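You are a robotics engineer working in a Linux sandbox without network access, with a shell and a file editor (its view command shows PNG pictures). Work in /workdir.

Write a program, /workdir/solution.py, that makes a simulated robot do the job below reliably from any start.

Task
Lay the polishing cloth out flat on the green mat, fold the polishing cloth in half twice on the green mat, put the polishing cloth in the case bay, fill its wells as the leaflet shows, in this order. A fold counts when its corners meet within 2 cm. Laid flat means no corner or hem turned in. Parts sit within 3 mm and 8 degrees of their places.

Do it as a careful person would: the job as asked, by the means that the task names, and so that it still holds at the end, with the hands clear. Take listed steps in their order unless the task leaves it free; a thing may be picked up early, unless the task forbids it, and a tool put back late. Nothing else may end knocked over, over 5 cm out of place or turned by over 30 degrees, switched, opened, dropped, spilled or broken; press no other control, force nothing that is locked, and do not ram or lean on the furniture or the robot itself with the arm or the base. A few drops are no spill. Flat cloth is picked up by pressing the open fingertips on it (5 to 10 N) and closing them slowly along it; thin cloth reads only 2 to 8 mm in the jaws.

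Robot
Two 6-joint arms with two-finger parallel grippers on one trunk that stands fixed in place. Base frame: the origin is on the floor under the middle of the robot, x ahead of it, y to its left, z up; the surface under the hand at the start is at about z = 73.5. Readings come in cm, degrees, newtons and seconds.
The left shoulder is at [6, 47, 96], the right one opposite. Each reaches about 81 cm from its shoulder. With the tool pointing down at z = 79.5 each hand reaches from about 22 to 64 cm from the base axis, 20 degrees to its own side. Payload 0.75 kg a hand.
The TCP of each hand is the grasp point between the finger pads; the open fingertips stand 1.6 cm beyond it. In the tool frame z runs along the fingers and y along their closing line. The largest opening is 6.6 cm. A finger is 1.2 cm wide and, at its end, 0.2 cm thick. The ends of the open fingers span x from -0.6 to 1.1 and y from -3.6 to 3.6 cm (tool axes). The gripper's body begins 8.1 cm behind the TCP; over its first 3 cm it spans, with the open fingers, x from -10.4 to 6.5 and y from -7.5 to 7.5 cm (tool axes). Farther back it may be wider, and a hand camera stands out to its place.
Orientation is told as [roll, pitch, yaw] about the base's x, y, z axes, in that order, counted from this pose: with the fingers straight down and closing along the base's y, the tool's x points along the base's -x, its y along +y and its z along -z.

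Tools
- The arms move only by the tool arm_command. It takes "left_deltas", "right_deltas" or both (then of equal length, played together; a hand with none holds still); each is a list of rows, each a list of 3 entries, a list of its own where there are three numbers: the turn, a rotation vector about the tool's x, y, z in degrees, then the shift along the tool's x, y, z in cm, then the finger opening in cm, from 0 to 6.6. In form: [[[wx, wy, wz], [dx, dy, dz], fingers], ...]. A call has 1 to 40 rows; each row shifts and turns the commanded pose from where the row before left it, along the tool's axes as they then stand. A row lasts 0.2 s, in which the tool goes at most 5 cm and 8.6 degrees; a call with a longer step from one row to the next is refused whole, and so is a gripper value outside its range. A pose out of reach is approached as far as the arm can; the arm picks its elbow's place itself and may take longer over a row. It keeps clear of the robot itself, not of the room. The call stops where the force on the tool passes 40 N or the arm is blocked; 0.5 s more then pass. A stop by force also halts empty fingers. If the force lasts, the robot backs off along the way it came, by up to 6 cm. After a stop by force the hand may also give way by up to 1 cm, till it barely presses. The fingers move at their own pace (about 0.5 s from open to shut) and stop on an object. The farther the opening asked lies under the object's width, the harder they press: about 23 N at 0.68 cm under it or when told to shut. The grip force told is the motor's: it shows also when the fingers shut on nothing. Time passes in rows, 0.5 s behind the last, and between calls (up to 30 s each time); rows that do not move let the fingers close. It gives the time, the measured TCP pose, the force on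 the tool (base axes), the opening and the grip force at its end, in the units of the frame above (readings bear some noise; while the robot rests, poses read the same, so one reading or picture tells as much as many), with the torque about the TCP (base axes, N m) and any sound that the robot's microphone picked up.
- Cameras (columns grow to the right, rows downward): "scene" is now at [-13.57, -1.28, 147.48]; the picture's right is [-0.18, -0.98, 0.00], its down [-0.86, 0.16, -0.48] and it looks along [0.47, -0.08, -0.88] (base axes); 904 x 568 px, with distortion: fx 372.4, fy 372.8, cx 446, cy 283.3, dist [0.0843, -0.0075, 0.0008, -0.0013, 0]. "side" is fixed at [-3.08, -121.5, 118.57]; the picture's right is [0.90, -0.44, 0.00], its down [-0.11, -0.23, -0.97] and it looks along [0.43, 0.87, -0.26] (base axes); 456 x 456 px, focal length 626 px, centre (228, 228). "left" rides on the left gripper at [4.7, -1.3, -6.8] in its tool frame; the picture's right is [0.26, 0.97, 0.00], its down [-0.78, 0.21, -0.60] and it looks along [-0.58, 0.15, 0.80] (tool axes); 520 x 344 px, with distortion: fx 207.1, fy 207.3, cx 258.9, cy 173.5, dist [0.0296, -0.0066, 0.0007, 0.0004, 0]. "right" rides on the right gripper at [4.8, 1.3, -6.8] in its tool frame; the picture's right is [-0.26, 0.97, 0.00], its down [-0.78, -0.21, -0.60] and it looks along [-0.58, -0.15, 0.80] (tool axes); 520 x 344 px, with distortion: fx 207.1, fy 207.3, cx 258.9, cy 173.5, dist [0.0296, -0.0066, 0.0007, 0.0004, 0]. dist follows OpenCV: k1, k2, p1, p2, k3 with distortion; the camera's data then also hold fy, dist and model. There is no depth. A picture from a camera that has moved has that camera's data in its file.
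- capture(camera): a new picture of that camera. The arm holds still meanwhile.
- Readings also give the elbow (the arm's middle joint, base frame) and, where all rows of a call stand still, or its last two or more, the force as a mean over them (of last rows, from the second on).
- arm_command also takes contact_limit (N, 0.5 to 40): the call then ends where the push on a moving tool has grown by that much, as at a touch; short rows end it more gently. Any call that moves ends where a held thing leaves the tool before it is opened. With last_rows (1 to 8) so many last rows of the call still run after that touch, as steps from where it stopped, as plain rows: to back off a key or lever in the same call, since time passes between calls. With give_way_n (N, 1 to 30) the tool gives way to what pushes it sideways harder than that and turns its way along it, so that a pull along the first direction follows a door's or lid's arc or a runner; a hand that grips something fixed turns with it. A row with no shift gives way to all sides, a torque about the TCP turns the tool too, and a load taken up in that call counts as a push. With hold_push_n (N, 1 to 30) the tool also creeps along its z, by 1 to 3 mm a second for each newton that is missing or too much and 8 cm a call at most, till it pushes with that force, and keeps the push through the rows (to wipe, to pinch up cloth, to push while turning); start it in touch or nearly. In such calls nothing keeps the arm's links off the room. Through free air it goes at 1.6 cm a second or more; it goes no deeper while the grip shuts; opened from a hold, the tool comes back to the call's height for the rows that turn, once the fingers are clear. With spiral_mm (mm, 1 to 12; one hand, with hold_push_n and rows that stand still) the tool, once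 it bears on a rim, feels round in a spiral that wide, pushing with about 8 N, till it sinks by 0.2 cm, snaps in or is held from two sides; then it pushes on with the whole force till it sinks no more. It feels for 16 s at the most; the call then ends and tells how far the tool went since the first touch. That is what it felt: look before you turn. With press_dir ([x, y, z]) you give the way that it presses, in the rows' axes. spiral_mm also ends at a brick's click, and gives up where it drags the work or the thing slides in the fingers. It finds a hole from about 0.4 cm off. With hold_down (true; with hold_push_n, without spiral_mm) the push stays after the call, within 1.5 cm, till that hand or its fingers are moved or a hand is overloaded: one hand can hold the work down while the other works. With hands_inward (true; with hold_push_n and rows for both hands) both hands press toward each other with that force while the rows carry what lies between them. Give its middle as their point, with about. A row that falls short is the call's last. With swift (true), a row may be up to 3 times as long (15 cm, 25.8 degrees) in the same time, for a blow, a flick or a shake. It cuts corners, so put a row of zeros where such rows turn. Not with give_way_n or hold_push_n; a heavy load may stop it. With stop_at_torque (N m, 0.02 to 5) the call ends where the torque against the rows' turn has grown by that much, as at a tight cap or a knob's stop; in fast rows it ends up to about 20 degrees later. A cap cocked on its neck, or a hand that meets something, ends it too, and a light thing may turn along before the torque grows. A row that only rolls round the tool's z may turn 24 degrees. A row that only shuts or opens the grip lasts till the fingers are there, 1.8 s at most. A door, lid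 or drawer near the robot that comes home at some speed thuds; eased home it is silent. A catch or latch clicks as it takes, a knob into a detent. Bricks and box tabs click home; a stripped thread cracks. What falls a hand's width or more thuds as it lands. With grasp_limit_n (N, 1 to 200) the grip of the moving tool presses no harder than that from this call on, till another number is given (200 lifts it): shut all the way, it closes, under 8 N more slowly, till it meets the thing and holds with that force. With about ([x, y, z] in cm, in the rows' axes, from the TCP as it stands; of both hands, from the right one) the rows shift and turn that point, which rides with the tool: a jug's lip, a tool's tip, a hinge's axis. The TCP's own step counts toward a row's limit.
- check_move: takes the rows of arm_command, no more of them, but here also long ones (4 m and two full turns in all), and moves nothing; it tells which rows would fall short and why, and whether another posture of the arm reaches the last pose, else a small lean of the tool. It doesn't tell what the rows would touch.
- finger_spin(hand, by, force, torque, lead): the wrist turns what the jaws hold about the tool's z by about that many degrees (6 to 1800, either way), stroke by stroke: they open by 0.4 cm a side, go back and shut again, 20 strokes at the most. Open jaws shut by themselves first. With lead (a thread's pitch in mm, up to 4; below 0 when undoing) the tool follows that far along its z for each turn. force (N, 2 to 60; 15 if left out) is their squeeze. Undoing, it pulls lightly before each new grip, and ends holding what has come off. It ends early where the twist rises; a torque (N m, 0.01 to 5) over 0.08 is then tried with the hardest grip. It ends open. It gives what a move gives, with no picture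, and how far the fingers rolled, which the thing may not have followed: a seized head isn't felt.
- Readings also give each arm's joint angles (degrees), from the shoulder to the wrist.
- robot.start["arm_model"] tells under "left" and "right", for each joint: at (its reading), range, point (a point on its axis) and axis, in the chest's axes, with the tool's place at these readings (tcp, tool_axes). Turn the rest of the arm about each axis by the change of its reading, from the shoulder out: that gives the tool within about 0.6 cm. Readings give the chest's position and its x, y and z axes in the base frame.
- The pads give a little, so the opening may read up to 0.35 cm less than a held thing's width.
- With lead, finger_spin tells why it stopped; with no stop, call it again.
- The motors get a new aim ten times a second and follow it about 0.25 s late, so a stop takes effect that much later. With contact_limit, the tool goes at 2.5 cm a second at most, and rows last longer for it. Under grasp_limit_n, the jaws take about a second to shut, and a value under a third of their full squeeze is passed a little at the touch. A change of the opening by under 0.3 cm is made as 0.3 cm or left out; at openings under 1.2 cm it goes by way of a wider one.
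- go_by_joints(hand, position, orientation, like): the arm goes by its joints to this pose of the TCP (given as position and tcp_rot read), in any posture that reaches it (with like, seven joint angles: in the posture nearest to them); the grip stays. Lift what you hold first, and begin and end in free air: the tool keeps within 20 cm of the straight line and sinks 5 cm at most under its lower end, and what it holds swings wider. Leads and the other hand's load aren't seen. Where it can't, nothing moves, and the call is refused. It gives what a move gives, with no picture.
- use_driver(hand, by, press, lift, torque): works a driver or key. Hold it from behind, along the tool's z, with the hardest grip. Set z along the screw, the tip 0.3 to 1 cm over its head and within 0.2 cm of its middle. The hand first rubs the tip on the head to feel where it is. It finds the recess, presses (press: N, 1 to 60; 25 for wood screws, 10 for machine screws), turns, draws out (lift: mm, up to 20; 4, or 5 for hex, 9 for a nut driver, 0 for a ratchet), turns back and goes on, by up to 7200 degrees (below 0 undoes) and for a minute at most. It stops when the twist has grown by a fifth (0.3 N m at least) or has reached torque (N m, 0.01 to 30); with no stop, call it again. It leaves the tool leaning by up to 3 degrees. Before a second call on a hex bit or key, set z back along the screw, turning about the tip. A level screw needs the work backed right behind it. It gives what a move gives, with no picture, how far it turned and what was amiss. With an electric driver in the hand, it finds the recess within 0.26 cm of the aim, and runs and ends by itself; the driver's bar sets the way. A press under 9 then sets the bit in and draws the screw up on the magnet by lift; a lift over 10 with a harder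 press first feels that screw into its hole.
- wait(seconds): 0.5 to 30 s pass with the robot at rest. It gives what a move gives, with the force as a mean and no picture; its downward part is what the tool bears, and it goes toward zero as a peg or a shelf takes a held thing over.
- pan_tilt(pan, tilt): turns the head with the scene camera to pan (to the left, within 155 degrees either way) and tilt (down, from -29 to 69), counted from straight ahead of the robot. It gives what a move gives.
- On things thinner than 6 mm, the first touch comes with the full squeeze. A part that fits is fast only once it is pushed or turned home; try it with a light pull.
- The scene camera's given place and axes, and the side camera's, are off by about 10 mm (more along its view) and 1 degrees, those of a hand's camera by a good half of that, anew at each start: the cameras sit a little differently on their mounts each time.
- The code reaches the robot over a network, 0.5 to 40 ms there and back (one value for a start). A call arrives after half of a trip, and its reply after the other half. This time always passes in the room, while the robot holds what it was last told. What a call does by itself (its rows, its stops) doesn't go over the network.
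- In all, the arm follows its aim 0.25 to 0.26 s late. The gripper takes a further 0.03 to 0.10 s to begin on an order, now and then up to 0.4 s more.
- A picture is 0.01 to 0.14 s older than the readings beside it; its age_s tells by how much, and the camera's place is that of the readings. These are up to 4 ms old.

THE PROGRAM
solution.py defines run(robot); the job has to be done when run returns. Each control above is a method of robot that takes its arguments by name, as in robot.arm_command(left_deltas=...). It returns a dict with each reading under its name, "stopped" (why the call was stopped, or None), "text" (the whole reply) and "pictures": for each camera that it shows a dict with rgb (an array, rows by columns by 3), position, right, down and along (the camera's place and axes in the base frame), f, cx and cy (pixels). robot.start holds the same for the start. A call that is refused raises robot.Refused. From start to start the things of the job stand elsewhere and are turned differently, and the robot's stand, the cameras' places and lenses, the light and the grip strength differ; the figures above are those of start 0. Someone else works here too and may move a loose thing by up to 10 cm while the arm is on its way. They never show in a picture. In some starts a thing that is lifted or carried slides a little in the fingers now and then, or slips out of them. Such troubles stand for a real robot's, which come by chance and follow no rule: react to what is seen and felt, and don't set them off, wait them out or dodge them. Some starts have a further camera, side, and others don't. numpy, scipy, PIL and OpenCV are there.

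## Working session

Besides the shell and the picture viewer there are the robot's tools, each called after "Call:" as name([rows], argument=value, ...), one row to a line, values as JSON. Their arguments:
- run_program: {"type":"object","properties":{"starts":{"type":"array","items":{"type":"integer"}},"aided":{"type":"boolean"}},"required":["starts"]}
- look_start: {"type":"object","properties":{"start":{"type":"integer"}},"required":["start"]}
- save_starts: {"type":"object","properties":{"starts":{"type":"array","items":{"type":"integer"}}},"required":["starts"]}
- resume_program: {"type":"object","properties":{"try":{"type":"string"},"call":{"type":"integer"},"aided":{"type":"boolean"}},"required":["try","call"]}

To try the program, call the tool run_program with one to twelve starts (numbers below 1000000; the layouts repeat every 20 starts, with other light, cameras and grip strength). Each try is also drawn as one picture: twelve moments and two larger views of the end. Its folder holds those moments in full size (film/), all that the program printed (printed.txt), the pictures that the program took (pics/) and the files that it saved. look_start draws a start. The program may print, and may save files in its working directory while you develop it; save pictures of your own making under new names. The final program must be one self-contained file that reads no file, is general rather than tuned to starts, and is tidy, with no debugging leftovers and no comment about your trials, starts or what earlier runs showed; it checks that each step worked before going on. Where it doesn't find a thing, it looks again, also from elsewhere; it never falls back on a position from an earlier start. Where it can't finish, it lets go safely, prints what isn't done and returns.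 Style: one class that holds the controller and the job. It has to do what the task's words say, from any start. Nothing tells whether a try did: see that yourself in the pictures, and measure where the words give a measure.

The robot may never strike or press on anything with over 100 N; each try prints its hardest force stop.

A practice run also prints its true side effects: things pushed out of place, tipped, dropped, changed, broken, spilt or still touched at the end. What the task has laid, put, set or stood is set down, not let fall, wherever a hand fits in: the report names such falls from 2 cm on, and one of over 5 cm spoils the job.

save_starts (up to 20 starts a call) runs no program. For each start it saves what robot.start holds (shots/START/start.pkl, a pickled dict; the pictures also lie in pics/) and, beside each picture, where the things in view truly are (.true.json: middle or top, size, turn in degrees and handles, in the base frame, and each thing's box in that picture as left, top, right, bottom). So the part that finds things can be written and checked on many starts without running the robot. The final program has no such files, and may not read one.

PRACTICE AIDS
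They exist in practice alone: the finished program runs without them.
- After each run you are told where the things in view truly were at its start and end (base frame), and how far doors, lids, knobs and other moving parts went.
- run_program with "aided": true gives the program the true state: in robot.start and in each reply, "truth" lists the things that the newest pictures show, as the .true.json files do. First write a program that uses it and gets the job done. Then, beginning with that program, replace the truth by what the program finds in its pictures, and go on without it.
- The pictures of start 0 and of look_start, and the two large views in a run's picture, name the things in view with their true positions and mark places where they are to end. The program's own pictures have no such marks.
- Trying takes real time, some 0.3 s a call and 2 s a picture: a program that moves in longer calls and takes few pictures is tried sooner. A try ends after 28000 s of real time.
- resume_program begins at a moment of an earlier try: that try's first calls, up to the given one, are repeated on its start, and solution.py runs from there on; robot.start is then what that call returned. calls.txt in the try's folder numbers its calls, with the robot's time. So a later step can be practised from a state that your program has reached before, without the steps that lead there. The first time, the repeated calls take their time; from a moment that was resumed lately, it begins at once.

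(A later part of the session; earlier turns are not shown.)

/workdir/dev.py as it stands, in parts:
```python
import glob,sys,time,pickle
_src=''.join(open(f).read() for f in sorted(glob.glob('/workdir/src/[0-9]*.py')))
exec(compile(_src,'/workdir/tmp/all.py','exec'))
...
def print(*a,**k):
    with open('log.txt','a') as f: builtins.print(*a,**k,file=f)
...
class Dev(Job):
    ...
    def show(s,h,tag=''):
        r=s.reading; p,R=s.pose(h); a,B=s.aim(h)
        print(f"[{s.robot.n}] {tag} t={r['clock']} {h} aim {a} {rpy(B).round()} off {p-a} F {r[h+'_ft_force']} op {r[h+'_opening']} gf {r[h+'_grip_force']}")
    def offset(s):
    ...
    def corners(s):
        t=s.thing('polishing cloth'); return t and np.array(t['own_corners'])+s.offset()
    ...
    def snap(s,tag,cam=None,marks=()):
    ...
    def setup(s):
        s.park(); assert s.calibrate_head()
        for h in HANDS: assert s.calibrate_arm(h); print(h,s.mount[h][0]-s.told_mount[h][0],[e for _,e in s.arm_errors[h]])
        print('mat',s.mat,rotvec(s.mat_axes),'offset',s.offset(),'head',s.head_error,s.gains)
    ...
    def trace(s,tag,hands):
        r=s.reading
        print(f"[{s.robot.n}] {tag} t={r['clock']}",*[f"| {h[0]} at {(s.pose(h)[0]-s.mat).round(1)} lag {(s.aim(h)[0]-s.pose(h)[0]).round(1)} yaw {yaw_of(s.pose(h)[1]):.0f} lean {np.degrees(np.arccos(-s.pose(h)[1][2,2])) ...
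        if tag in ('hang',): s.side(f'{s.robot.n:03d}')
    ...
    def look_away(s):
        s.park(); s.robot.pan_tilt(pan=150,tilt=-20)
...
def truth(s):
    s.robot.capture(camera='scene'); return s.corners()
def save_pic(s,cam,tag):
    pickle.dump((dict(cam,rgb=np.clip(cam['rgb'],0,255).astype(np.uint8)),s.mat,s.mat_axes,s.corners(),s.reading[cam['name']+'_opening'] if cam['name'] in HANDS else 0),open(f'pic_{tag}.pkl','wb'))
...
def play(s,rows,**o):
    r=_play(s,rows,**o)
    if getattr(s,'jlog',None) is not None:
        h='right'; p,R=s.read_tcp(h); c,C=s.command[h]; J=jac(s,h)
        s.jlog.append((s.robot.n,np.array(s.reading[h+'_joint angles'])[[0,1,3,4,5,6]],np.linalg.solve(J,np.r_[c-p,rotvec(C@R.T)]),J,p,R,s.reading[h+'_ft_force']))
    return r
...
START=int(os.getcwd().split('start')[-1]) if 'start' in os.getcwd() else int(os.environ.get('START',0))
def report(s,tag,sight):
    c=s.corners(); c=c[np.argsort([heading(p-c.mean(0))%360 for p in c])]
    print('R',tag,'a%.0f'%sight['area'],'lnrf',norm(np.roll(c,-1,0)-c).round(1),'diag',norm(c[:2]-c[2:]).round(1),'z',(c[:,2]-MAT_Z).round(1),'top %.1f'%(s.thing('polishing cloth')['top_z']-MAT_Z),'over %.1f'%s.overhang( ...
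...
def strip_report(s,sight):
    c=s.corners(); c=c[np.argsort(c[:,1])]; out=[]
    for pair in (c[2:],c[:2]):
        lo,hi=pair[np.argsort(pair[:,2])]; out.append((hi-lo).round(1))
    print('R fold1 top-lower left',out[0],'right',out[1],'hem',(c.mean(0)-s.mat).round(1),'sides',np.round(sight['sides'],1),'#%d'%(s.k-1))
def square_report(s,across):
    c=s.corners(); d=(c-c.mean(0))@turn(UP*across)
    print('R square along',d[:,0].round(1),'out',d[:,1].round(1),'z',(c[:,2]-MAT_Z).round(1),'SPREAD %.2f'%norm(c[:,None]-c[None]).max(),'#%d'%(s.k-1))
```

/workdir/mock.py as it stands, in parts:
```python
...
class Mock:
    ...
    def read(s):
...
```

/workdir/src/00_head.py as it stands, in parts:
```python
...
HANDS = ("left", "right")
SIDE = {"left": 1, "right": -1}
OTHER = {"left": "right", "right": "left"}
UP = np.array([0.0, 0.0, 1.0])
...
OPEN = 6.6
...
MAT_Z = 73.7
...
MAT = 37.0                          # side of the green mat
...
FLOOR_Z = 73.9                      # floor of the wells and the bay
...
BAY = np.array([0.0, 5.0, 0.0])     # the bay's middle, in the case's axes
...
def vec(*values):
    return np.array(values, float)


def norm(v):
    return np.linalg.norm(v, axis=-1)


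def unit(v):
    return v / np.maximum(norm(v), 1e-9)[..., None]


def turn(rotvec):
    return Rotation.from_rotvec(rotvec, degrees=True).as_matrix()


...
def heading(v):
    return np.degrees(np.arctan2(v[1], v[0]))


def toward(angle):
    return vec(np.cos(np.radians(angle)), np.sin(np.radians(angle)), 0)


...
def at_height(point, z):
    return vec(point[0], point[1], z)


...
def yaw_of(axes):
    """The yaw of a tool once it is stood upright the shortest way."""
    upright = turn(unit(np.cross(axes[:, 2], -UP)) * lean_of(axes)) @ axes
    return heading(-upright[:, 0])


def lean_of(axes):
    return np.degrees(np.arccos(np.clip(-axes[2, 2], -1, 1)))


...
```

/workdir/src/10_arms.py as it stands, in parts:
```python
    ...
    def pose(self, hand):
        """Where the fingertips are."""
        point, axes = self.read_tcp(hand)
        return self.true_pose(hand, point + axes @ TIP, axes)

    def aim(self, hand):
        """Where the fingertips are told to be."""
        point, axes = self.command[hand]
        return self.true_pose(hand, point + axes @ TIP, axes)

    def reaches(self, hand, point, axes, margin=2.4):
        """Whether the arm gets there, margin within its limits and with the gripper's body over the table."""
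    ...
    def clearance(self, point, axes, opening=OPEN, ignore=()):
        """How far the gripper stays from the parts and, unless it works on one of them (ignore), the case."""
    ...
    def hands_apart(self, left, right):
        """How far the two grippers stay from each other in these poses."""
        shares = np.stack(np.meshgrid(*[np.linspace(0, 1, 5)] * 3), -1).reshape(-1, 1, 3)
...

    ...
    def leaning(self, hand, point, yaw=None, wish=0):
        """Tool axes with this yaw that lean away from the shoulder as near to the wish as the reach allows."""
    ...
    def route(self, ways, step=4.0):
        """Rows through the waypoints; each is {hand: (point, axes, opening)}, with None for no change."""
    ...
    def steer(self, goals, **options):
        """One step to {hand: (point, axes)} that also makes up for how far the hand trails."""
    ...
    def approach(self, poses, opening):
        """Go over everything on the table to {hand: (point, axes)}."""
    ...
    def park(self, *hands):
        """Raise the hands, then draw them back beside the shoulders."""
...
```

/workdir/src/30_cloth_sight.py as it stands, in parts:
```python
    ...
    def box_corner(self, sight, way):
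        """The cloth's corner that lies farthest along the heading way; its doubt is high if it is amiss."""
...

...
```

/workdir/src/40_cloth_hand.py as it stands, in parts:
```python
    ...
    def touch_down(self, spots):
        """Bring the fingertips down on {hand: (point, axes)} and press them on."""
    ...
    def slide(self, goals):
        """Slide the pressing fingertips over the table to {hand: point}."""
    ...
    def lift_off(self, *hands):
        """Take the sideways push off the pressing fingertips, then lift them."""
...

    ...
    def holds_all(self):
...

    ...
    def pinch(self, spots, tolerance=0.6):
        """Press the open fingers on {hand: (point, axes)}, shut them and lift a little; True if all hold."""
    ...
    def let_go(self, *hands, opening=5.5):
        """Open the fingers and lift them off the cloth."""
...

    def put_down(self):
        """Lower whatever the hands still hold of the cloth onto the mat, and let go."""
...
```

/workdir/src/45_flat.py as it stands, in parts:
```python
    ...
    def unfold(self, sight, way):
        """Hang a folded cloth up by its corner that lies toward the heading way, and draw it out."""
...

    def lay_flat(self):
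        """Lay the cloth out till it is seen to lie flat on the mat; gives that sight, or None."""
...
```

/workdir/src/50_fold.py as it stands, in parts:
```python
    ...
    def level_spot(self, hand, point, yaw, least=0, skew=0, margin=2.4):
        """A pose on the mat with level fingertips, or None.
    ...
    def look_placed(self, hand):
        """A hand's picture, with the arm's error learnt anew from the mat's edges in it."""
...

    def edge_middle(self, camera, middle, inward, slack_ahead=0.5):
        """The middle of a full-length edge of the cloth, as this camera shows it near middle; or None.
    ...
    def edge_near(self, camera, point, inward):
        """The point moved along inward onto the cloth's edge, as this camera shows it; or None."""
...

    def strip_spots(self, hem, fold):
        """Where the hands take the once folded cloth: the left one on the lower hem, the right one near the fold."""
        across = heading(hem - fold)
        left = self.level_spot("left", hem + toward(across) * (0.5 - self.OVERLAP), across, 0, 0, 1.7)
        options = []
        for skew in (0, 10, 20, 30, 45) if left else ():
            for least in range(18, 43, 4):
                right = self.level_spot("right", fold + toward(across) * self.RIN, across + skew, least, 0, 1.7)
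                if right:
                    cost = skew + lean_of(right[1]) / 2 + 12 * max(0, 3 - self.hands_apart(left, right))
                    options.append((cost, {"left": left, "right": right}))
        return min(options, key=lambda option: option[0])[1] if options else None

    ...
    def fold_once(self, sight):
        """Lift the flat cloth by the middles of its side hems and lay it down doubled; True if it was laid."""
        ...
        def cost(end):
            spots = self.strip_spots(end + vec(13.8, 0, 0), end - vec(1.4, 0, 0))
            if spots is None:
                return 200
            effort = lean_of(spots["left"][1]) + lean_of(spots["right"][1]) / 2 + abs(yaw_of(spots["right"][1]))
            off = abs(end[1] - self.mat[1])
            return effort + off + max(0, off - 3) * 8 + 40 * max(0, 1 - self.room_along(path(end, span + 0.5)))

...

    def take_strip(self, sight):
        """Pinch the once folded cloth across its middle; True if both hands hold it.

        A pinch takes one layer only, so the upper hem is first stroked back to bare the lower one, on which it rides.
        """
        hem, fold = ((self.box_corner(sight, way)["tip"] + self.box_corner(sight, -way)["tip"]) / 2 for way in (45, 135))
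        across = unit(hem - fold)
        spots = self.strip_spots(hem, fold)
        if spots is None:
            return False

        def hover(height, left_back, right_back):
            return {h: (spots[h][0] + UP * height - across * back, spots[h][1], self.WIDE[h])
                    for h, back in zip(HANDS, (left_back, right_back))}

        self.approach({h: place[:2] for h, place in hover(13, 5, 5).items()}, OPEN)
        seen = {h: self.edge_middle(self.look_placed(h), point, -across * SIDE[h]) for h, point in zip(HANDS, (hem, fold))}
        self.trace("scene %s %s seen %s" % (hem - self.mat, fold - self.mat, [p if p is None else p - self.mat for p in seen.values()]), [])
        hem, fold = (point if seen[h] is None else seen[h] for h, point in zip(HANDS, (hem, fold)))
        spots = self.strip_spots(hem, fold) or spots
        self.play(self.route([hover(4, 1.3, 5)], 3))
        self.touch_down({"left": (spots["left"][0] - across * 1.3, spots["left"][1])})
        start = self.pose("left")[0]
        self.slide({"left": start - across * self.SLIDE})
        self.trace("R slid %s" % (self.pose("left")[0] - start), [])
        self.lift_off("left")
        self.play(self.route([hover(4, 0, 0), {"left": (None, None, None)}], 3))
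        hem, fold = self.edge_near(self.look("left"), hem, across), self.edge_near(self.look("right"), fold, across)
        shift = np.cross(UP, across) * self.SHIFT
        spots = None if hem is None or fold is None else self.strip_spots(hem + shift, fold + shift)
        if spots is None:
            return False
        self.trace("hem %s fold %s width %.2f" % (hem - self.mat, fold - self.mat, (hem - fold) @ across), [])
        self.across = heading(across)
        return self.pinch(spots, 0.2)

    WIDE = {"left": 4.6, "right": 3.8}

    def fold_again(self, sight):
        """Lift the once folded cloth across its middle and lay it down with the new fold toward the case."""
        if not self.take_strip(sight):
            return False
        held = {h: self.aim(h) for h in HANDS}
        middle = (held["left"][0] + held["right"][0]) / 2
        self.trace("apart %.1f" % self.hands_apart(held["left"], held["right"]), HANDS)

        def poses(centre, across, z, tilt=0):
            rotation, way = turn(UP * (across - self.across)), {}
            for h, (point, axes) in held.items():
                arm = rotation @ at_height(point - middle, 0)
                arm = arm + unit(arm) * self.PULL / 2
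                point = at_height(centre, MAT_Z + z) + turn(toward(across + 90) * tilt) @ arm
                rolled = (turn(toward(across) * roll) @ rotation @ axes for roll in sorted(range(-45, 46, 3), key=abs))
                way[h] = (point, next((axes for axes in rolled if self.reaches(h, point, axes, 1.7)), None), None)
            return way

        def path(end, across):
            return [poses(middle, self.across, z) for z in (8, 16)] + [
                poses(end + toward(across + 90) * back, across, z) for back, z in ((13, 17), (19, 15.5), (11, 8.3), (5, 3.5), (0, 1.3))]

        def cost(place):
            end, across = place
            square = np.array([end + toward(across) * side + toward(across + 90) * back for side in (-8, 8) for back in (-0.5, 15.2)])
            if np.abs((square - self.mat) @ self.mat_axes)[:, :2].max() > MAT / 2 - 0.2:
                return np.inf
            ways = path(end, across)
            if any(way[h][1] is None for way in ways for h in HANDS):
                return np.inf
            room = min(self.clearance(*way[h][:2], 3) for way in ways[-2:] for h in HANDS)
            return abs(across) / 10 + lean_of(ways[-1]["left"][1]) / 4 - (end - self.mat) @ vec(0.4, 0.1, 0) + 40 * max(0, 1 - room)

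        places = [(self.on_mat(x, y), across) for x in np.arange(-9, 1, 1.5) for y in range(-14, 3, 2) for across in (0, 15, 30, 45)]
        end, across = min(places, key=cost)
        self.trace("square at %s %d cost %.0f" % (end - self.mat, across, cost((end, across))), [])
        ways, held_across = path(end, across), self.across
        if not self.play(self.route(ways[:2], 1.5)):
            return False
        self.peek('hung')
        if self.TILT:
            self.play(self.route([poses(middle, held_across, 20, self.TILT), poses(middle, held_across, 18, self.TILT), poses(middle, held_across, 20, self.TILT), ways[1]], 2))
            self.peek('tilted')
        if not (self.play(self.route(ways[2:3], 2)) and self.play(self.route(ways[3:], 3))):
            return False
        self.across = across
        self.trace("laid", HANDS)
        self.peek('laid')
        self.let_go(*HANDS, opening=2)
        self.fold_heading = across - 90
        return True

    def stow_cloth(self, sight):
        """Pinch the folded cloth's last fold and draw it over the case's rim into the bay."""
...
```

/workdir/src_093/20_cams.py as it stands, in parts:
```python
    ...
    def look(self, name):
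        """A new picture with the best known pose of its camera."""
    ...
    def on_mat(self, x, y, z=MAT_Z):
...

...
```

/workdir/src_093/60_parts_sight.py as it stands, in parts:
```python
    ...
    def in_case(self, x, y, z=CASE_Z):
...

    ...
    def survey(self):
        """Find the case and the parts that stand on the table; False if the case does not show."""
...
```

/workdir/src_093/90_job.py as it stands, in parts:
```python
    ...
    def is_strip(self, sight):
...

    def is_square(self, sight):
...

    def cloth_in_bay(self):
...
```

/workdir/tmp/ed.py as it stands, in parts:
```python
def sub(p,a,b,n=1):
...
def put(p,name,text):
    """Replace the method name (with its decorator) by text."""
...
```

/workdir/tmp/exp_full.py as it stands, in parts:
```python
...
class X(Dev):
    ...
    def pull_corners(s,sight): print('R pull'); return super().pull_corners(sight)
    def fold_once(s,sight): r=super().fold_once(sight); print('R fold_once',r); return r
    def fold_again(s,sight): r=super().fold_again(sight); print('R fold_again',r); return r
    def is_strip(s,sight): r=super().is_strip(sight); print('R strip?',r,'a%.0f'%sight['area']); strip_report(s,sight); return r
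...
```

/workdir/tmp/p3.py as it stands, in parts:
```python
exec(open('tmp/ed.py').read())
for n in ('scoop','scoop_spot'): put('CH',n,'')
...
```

```bash
cd /workdir && cat > tmp/e.py <<'EOF'
exec(open('tmp/ed.py').read())
put('FO','strip_spots','''
    def strip_spots(self, hem, fold, far):
        """Where to take the once folded cloth, with the hand far on the lower hem and the other one near the fold.

        Gives (effort, {hand: spot}); the effort is endless where the hands do not get there together.
        """
        across, near = heading(hem - fold), OTHER[far]
        first = self.level_spot(far, hem - toward(across) * 0.1, across, 0, 0, 1.7)
        options = [(np.inf, None)]
        for skew in (0, 10, 20, 30, 45) if first else ():
            for least in range(18, 43, 4):
                second = self.level_spot(near, fold + toward(across) * self.RIN, across - SIDE[near] * skew, least, 0, 1.7)
                apart = self.hands_apart(first, second) if second else 0
                if apart > 2:
                    effort = lean_of(first[1]) + skew + lean_of(second[1]) / 2 + 12 * max(0, 3 - apart) + 8 * (far == "right")
                    options.append((effort, {far: first, near: second}))
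        return min(options, key=lambda option: option[0])

    ALPHA, SHIFT, RIN, SLIDE, TILT, PULL, BACK = 13, 0, 0.8, 1.6, 0, 0, 19
''')
sub('FO','''            spots = self.strip_spots(end + vec(13.8, 0, 0), end - vec(1.4, 0, 0))
            if spots is None:
                return 200
            effort = lean_of(spots["left"][1]) + lean_of(spots["right"][1]) / 2 + abs(yaw_of(spots["right"][1]))
            off = abs(end[1] - self.mat[1])
            return effort + off''','''            effort = min(self.strip_spots(end + vec(13.8, 0, 0), end - vec(1.4, 0, 0), h)[0] for h in HANDS)
            off = abs(end[1] - self.mat[1])
            return min(effort, 200) + off''')
put('FO','take_strip','''
    def take_strip(self, sight):
        """Pinch the once folded cloth across its middle; gives the heading from its fold to its hems, or None.

        A pinch takes one layer only, so the upper hem is first stroked back to bare the lower one, on which it rides.
        """
        hem, fold = ((self.box_corner(sight, way)["tip"] + self.box_corner(sight, -way)["tip"]) / 2 for way in (45, 135))
        across, far = unit(hem - fold), min(HANDS, key=lambda h: self.strip_spots(hem, fold, h)[0])
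        near, spots = OTHER[far], self.strip_spots(hem, fold, far)[1]
        if spots is None:
            return None

        def hover(hand, height, back=0.0, aside=0.0, opening=None):
            point = spots[hand][0] + UP * height - across * back + np.cross(UP, across) * SIDE[hand] * aside
            return {hand: (point, spots[hand][1], opening)}

        self.approach({h: hover(h, 13, 5)[h][:2] for h in HANDS}, OPEN)
        seen = [self.edge_middle(self.look_placed(far), hem, -across), self.edge_middle(self.look_placed(near), fold, across)]
        self.trace("R far %s scene %s %s seen %s" % (far, hem - self.mat, fold - self.mat, [p if p is None else p - self.mat for p in seen]), [])
        hem, fold = (old if new is None else new for old, new in zip((hem, fold), seen))
        spots = self.strip_spots(hem, fold, far)[1] or spots
        self.play(self.route([{**hover(far, 4, 1.3, 0, 4.6), **hover(near, 7, 3, 11, 3.8)}], 3))
        self.touch_down({far: hover(far, 0, 1.3)[far][:2]})
        start = self.pose(far)[0]
        self.slide({far: start - across * self.SLIDE})
        self.trace("R slid %s" % (self.pose(far)[0] - start), [])
        self.lift_off(far)
        self.play(self.route([hover(far, 4), hover(near, 4), {far: (None, None, None)}], 3))
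        hem, fold = self.edge_near(self.look(far), hem, across), self.edge_near(self.look(near), fold, across)
        if hem is None or fold is None:
            return None
        shift = np.cross(UP, across) * self.SHIFT
        spots = self.strip_spots(hem + shift, fold + shift, far)[1] or spots
        self.trace("R hem %s fold %s width %.2f" % (hem - self.mat, fold - self.mat, (hem - fold) @ across), [])
        self.strip = hem, fold, far
        return heading(across) if self.pinch(spots, 0.2) else None
''')
put('FO','fold_again','''
    def fold_again(self, sight):
        """Lift the once folded cloth across its middle and lay it down with the new fold toward the case."""
        taken = self.take_strip(sight)
        if taken is None:
            return False
        held = {h: self.aim(h) for h in HANDS}
        middle = (held["left"][0] + held["right"][0]) / 2
        self.trace("apart %.1f" % self.hands_apart(held["left"], held["right"]), HANDS)

        def poses(centre, across, z, tilt=0):
            rotation, way = turn(UP * (across - taken)), {}
            for h, (point, axes) in held.items():
                arm = rotation @ at_height(point - middle, 0)
                arm = arm + unit(arm) * self.PULL / 2
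                point = at_height(centre, MAT_Z + z) + turn(toward(across + 90) * tilt) @ arm
                rolled = (turn(toward(across) * roll) @ rotation @ axes for roll in sorted(range(-45, 46, 3), key=abs))
                way[h] = (point, next((axes for axes in rolled if self.reaches(h, point, axes, 1.7)), None), None)
            return way

        def possible(ways):
            return all(all(way[h][1] is not None for h in HANDS) and self.hands_apart(*(way[h][:2] for h in HANDS)) > 1
                       for way in ways)

        def path(end, across):
            B = self.BACK
            return [poses(end + toward(across + 90) * back, across, z)
                    for back, z in ((13, 17), (B, 15.5), (B - 7.5, 8.3), (B - 13, 3.5), (0, 1.2))]

        def cost(place):
            end, across = place
            square = np.array([end + toward(across) * side + toward(across + 90) * back for side in (-8, 8) for back in (-0.5, 15.2)])
            if np.abs((square - self.mat) @ self.mat_axes)[:, :2].max() > MAT / 2 - 0.2:
                return np.inf
            last = poses(end, across, 1.2)
            if not possible([last]):
                return np.inf
            room = min(self.clearance(*last[h][:2], 3) for h in HANDS)
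            return (abs(across) / 10 + max(lean_of(last[h][1]) - lean_of(held[h][1]) for h in HANDS) / 4
                    - (end - self.mat) @ vec(0.4, 0.1, 0) + 40 * max(0, 1 - room))

        places = [(self.on_mat(x, y), across) for x in np.arange(-9, 1, 1.5) for y in range(-14, 3, 2) for across in (-15, 0, 15, 30, 45)]
        place = next((place for place in sorted(places, key=cost) if cost(place) < np.inf and possible(path(*place))), None)
        if place is None:
            return False
        ways, hung = path(*place), poses(middle, taken, 16)
        self.trace("R square at %s %d cost %.0f" % (place[0] - self.mat, place[1], cost(place)), [])
        if not self.play(self.route([poses(middle, taken, 8), hung], 1.5)):
            return False
        self.across = taken
        self.peek('hung')
        tilts = [poses(middle, taken, z, self.TILT) for z in (20, 18, 20)]
        if self.TILT and possible(tilts):
            self.play(self.route(tilts + [hung], 2))
            self.peek('tilted')
        if not (self.play(self.route(ways[:1], 2)) and self.holds_all() and self.play(self.route(ways[1:], 3))):
            return False
        for _ in range(2):
            self.steer({h: ways[-1][h][:2] for h in HANDS})
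        self.across = place[1]
        self.trace("laid", HANDS)
        self.peek('laid')
        self.let_go(*HANDS, opening=2)
        self.fold_heading = place[1] - 90
        return True
''')
EOF
python3 tmp/e.py && grep -n "WIDE\|OVERLAP" src/*.py; sed -n '/def strip_spots/,/def fold_once/p' src/50_fold.py | tail -8
cat > tmp/exp_cyc.py <<'EOF'
import sys; sys.path.insert(0,'/workdir')
from dev import *
from dev import print
import traceback
class X(Dev):
    LIMIT=760
    stage=None
    def see_cloth(s):
        if s.robot.clock>s.LIMIT+150: raise RuntimeError('time')
        s.sight=super().see_cloth(); return s.sight
    def is_flat(s,sight,lenience=0):
        r=super().is_flat(sight,lenience)
        if r: report(s,'flat %s'%r,sight)
        return r
    def draw_out(s,sight): print('R draw'); return super().draw_out(sight)
    def lay_out(s,c,way): r=super().lay_out(c,way); print('R lay',way,r,'t=%.0f'%s.robot.clock); return r
    def pull_corners(s,sight): print('R pull'); return super().pull_corners(sight)
    def peek(s,tag):
        if s.stage is not None and tag in ('down','hung','tilted','laid'):
            c=truth(s); s.stage.append((tag,c,{h:s.pose(h) for h in HANDS},dict((h,s.reading[h+'_opening']) for h in HANDS),getattr(s,'across',0)))
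    def views(s,sight,n):
        a=s.fold_heading+90; centre=at_height(sight['box'].mean(0),MAT_Z); corner=s.box_corner(sight,a+45)['tip']
        for tag,h,p,yaw in (('o','left',centre+UP*15+toward(a+90)*2,a-90),('a','left',corner+UP*5,a-135),('b','left',corner+UP*7,a-90),('c','left',corner+UP*6+toward(a+45)*3,a-135),('r','right',centre+UP*13-toward(a)*2,a)):
            if tag=='r': s.park()
            axes=s.leaning(h,p,yaw)
            if axes is None: print('R no view',tag); continue
            s.approach({h:(p,axes)},OPEN); cam=s.look_placed(h); save_pic(s,cam,'%d%s'%(n,tag))
        s.park()
    def cycle(s,n,rng):
        s.BACK=rng.choice([16.5,19]); s.SHIFT=rng.choice([0,0.4]); s.TILT=rng.choice([0,30]); v=dict(B=s.BACK,S=s.SHIFT,T=s.TILT)
        sight=s.lay_flat()
        if sight is None: return False
        r=s.fold_once(sight); s.put_down(); sight=s.see_cloth(); print('R fold_once',r,'strip?',s.is_strip(sight),'a%.0f'%sight['area']); strip_report(s,sight)
        if not s.is_strip(sight): return True
        c0=s.corners(); k0=s.k-1; s.stage=[]; r=s.fold_again(sight); stage,s.stage=s.stage,None; s.put_down(); sight=s.see_cloth()
        print('R fold_again',r,v,'square?',s.is_square(sight),'a%.0f'%sight['area'],np.round(sight['sides'],1),'t=%.0f'%s.robot.clock)
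        if not r:
            if s.is_strip(sight): s.unfold(sight,45)
            return True
        square_report(s,s.across)
        pickle.dump(dict(v=v,strip=c0,k0=k0,grip=s.strip,stage=stage,end=s.corners(),across=s.across,k=s.k-1,sight=sight,mat=s.mat),open('cyc_%d.pkl'%n,'wb'))
        s.views(sight,n)
        if s.robot.clock>s.LIMIT-120:
            r=s.stow_cloth(sight); s.put_down(); r2=s.cloth_in_bay(); s.snap('bay'); c=s.corners(); b=s.in_case(*BAY[:2])
            print('R bay',r,r2,((c-b)@s.case_axes)[:,:2].mean(0).round(1),'z',(c[:,2]-FLOOR_Z).round(1),'SPREAD %.2f'%norm(c[:,None]-c[None]).max()); return False
        print('R unfold'); s.unfold(sight,s.fold_heading+135)
        return True
def run(robot):
    s=Dev(robot); s.__class__=X; s.across=0; rng=np.random.default_rng(START)
    try:
        s.setup(); s.survey()
        for n in range(9):
            if not s.cycle(n,rng) or s.robot.clock>s.LIMIT+30: break
    except Exception: print(traceback.format_exc())
    finally: s.held=None; s.look_away()
EOF
cp tmp/exp_cyc.py solution.py; START=120 timeout 500 python3 mock.py 077_start102 0,1,2,3,4; grep '^R ' tmp/mock/log.txt | cut -c1-150 | head -40
```

```text
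                if apart > 2:
                    effort = lean_of(first[1]) + skew + lean_of(second[1]) / 2 + 12 * max(0, 3 - apart) + 8 * (far == "right")
                    options.append((effort, {far: first, near: second}))
        return min(options, key=lambda option: option[0])

    ALPHA, SHIFT, RIN, SLIDE, TILT, PULL, BACK = 13, 0, 0.8, 1.6, 0, 0, 19

    def fold_once(self, sight):
640 calls; 236 lines
no traceback
R draw
R lay -1.0 True t=48
R lay 1.0 True t=82
R pull
R pull
R draw
R lay -1.0 True t=137
R lay 1.0 True t=169
R lay -1.0 True t=197
R draw
R lay -1.0 True t=244
R draw
R lay -1.0 True t=295
R lay 1.0 True t=327
R draw
R lay -1.0 True t=374
R draw
R lay -1.0 True t=421
R draw
R lay -1.0 True t=472
R lay 1.0 True t=504
R draw
R lay -1.0 True t=551
R draw
```

```bash
cd /workdir && grep SNAP runs/093_start427/log.txt | cut -c1-150; sed -i 's/LIMIT=760/LIMIT=150/' solution.py; time START=120 timeout 500 python3 mock.py 093_start427 4,5,5,6,6,6; grep '^R ' tmp/mock/log.txt | cut -c1-190 | head -20
```

```text
[17] SNAP 0 see t=26.1 [[-2.1, 32.4, 1.0], [-9.2, 28.7, -0.1], [-14.7, 18.6, 0.1], [4.6, 25.6, -0.1]] top 78.9 open 0.25
[36] SNAP 1 see t=53.3 [[-6.4, 30.2, 1.3], [-10.8, 26.6, -0.1], [-11.8, -1.6, 0.9], [2.4, 20.6, -0.1]] top 79.1 open 0.3
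[67] SNAP 2 see t=96.5 [[-17.3, 18.8, 0.1], [-17.7, -10.6, 0.2], [10.3, -12.0, 1.5], [10.7, 16.4, 0.9]] top 76.0 open 0.89
[94] SNAP 3 see t=126.3 [[-17.5, 18.9, 0.1], [-17.5, -10.3, 0.2], [11.9, -11.5, 0.2], [12.1, 18.2, 0.2]] top 74.1 open 1.0
[117] SNAP 4 see t=151.1 [[-17.3, 18.9, 0.1], [-17.1, -10.1, 0.2], [12.3, -11.2, 0.1], [12.5, 18.7, 0.2]] top 74.1 open 0.99
[143] SNAP 5 see t=188.4 [[-2.3, 17.7, 0.1], [-3.4, -11.3, 0.1], [-3.2, -12.0, 0.2], [-2.1, 17.9, 0.5]] top 74.7 open 0.51
[183] SNAP 6 see t=229.9 [[-2.3, 17.7, 0.1], [-3.4, -11.3, 0.1], [-3.2, -12.0, 0.2], [-2.1, 17.9, 0.5]] top 74.7 open 0.51
[215] SNAP 7 see t=259.1 [[-2.3, 17.7, 0.1], [-3.4, -11.3, 0.1], [-3.2, -12.0, 0.2], [-2.1, 17.9, 0.5]] top 74.7 open 0.51
[256] SNAP 8 see t=302.4 [[-2.3, 17.7, 0.1], [-3.4, -11.3, 0.1], [-3.2, -12.0, 0.2], [-2.1, 17.9, 0.5]] top 74.7 open 0.51
[296] SNAP 9 see t=344.7 [[-2.3, 17.7, 0.1], [-3.4, -11.3, 0.1], [-3.2, -12.0, 0.2], [-2.1, 17.9, 0.5]] top 74.7 open 0.51
[334] SNAP 10 see t=374.9 [[-2.3, 17.7, 0.1], [-3.4, -11.3, 0.1], [-3.3, -12.0, 0.3], [-2.4, 17.8, 0.5]] top 74.5 open 0.51
[336] SNAP 11 see t=379.0 [[-2.3, 17.7, 0.1], [-3.4, -11.3, 0.1], [-3.3, -12.0, 0.3], [-2.4, 17.8, 0.5]] top 74.5 open 0.51
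[361] SNAP 12 see t=415.4 [[11.3, 12.0, 1.6], [8.2, -1.5, 0.1], [9.1, -1.5, 1.2], [11.2, 12.1, 1.8]] top 77.8 open 0.32
[392] SNAP 13 see t=452.2 [[11.5, 12.5, 0.4], [8.9, -0.5, 0.5], [9.8, -0.5, 1.2], [11.5, 13.2, 0.3]] top 77.3 open 0.35
[435] SNAP 14 see t=513.7 [[10.5, 21.1, 0.1], [-0.2, -5.8, 0.4], [1.1, -5.2, 0.1], [10.2, 21.1, 0.2]] top 76.1 open 0.32
[471] SNAP 15 see t=562.0 [[-18.9, -8.4, -73.6], [-24.2, 15.7, -73.4], [-28.0, 17.4, -73.6], [-19.3, -6.6, -72.9]] top 7.4 open 0.39
117 calls; 60 lines
no traceback
R flat True a876 lnrf [29.8 29.  29.4 29.9] diag [41.3 42.2] z [0.2 0.1 0.2 0.1] top 0.4 over 0.3 #0
R fold_once True strip? True a446
R fold1 top-lower left [0.2 0.2 0.4] right [ 0.2 -0.7  0.1] hem [-2.7  3.1  0.2] sides [15.3 30.1] #1
R fold_again True {'B': np.float64(16.5), 'S': np.float64(0.4), 'T': np.int64(0)} square? False a446 [15.3 30.1] t=63
R square along [ 0.4 -0.7 -0.5  0.6] out [ 14.6 -14.4 -15.1  14.8] z [0.1 0.1 0.2 0.5] SPREAD 29.92 #2
R bay True False [-8.1 34.5] z [-0.1 -0.1  0.   0.3] SPREAD 29.92
real	0m6.027s
user	0m7.062s
sys	0m0.381s
```

```bash
cd /workdir && sed -i 's/v=dict(B=s.BACK,S=s.SHIFT,T=s.TILT)/v=dict(B=float(s.BACK),S=float(s.SHIFT),T=int(s.TILT))/' tmp/exp_cyc.py && cp tmp/exp_cyc.py solution.py && cp -r src src_095
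```

```text
(no output)
```

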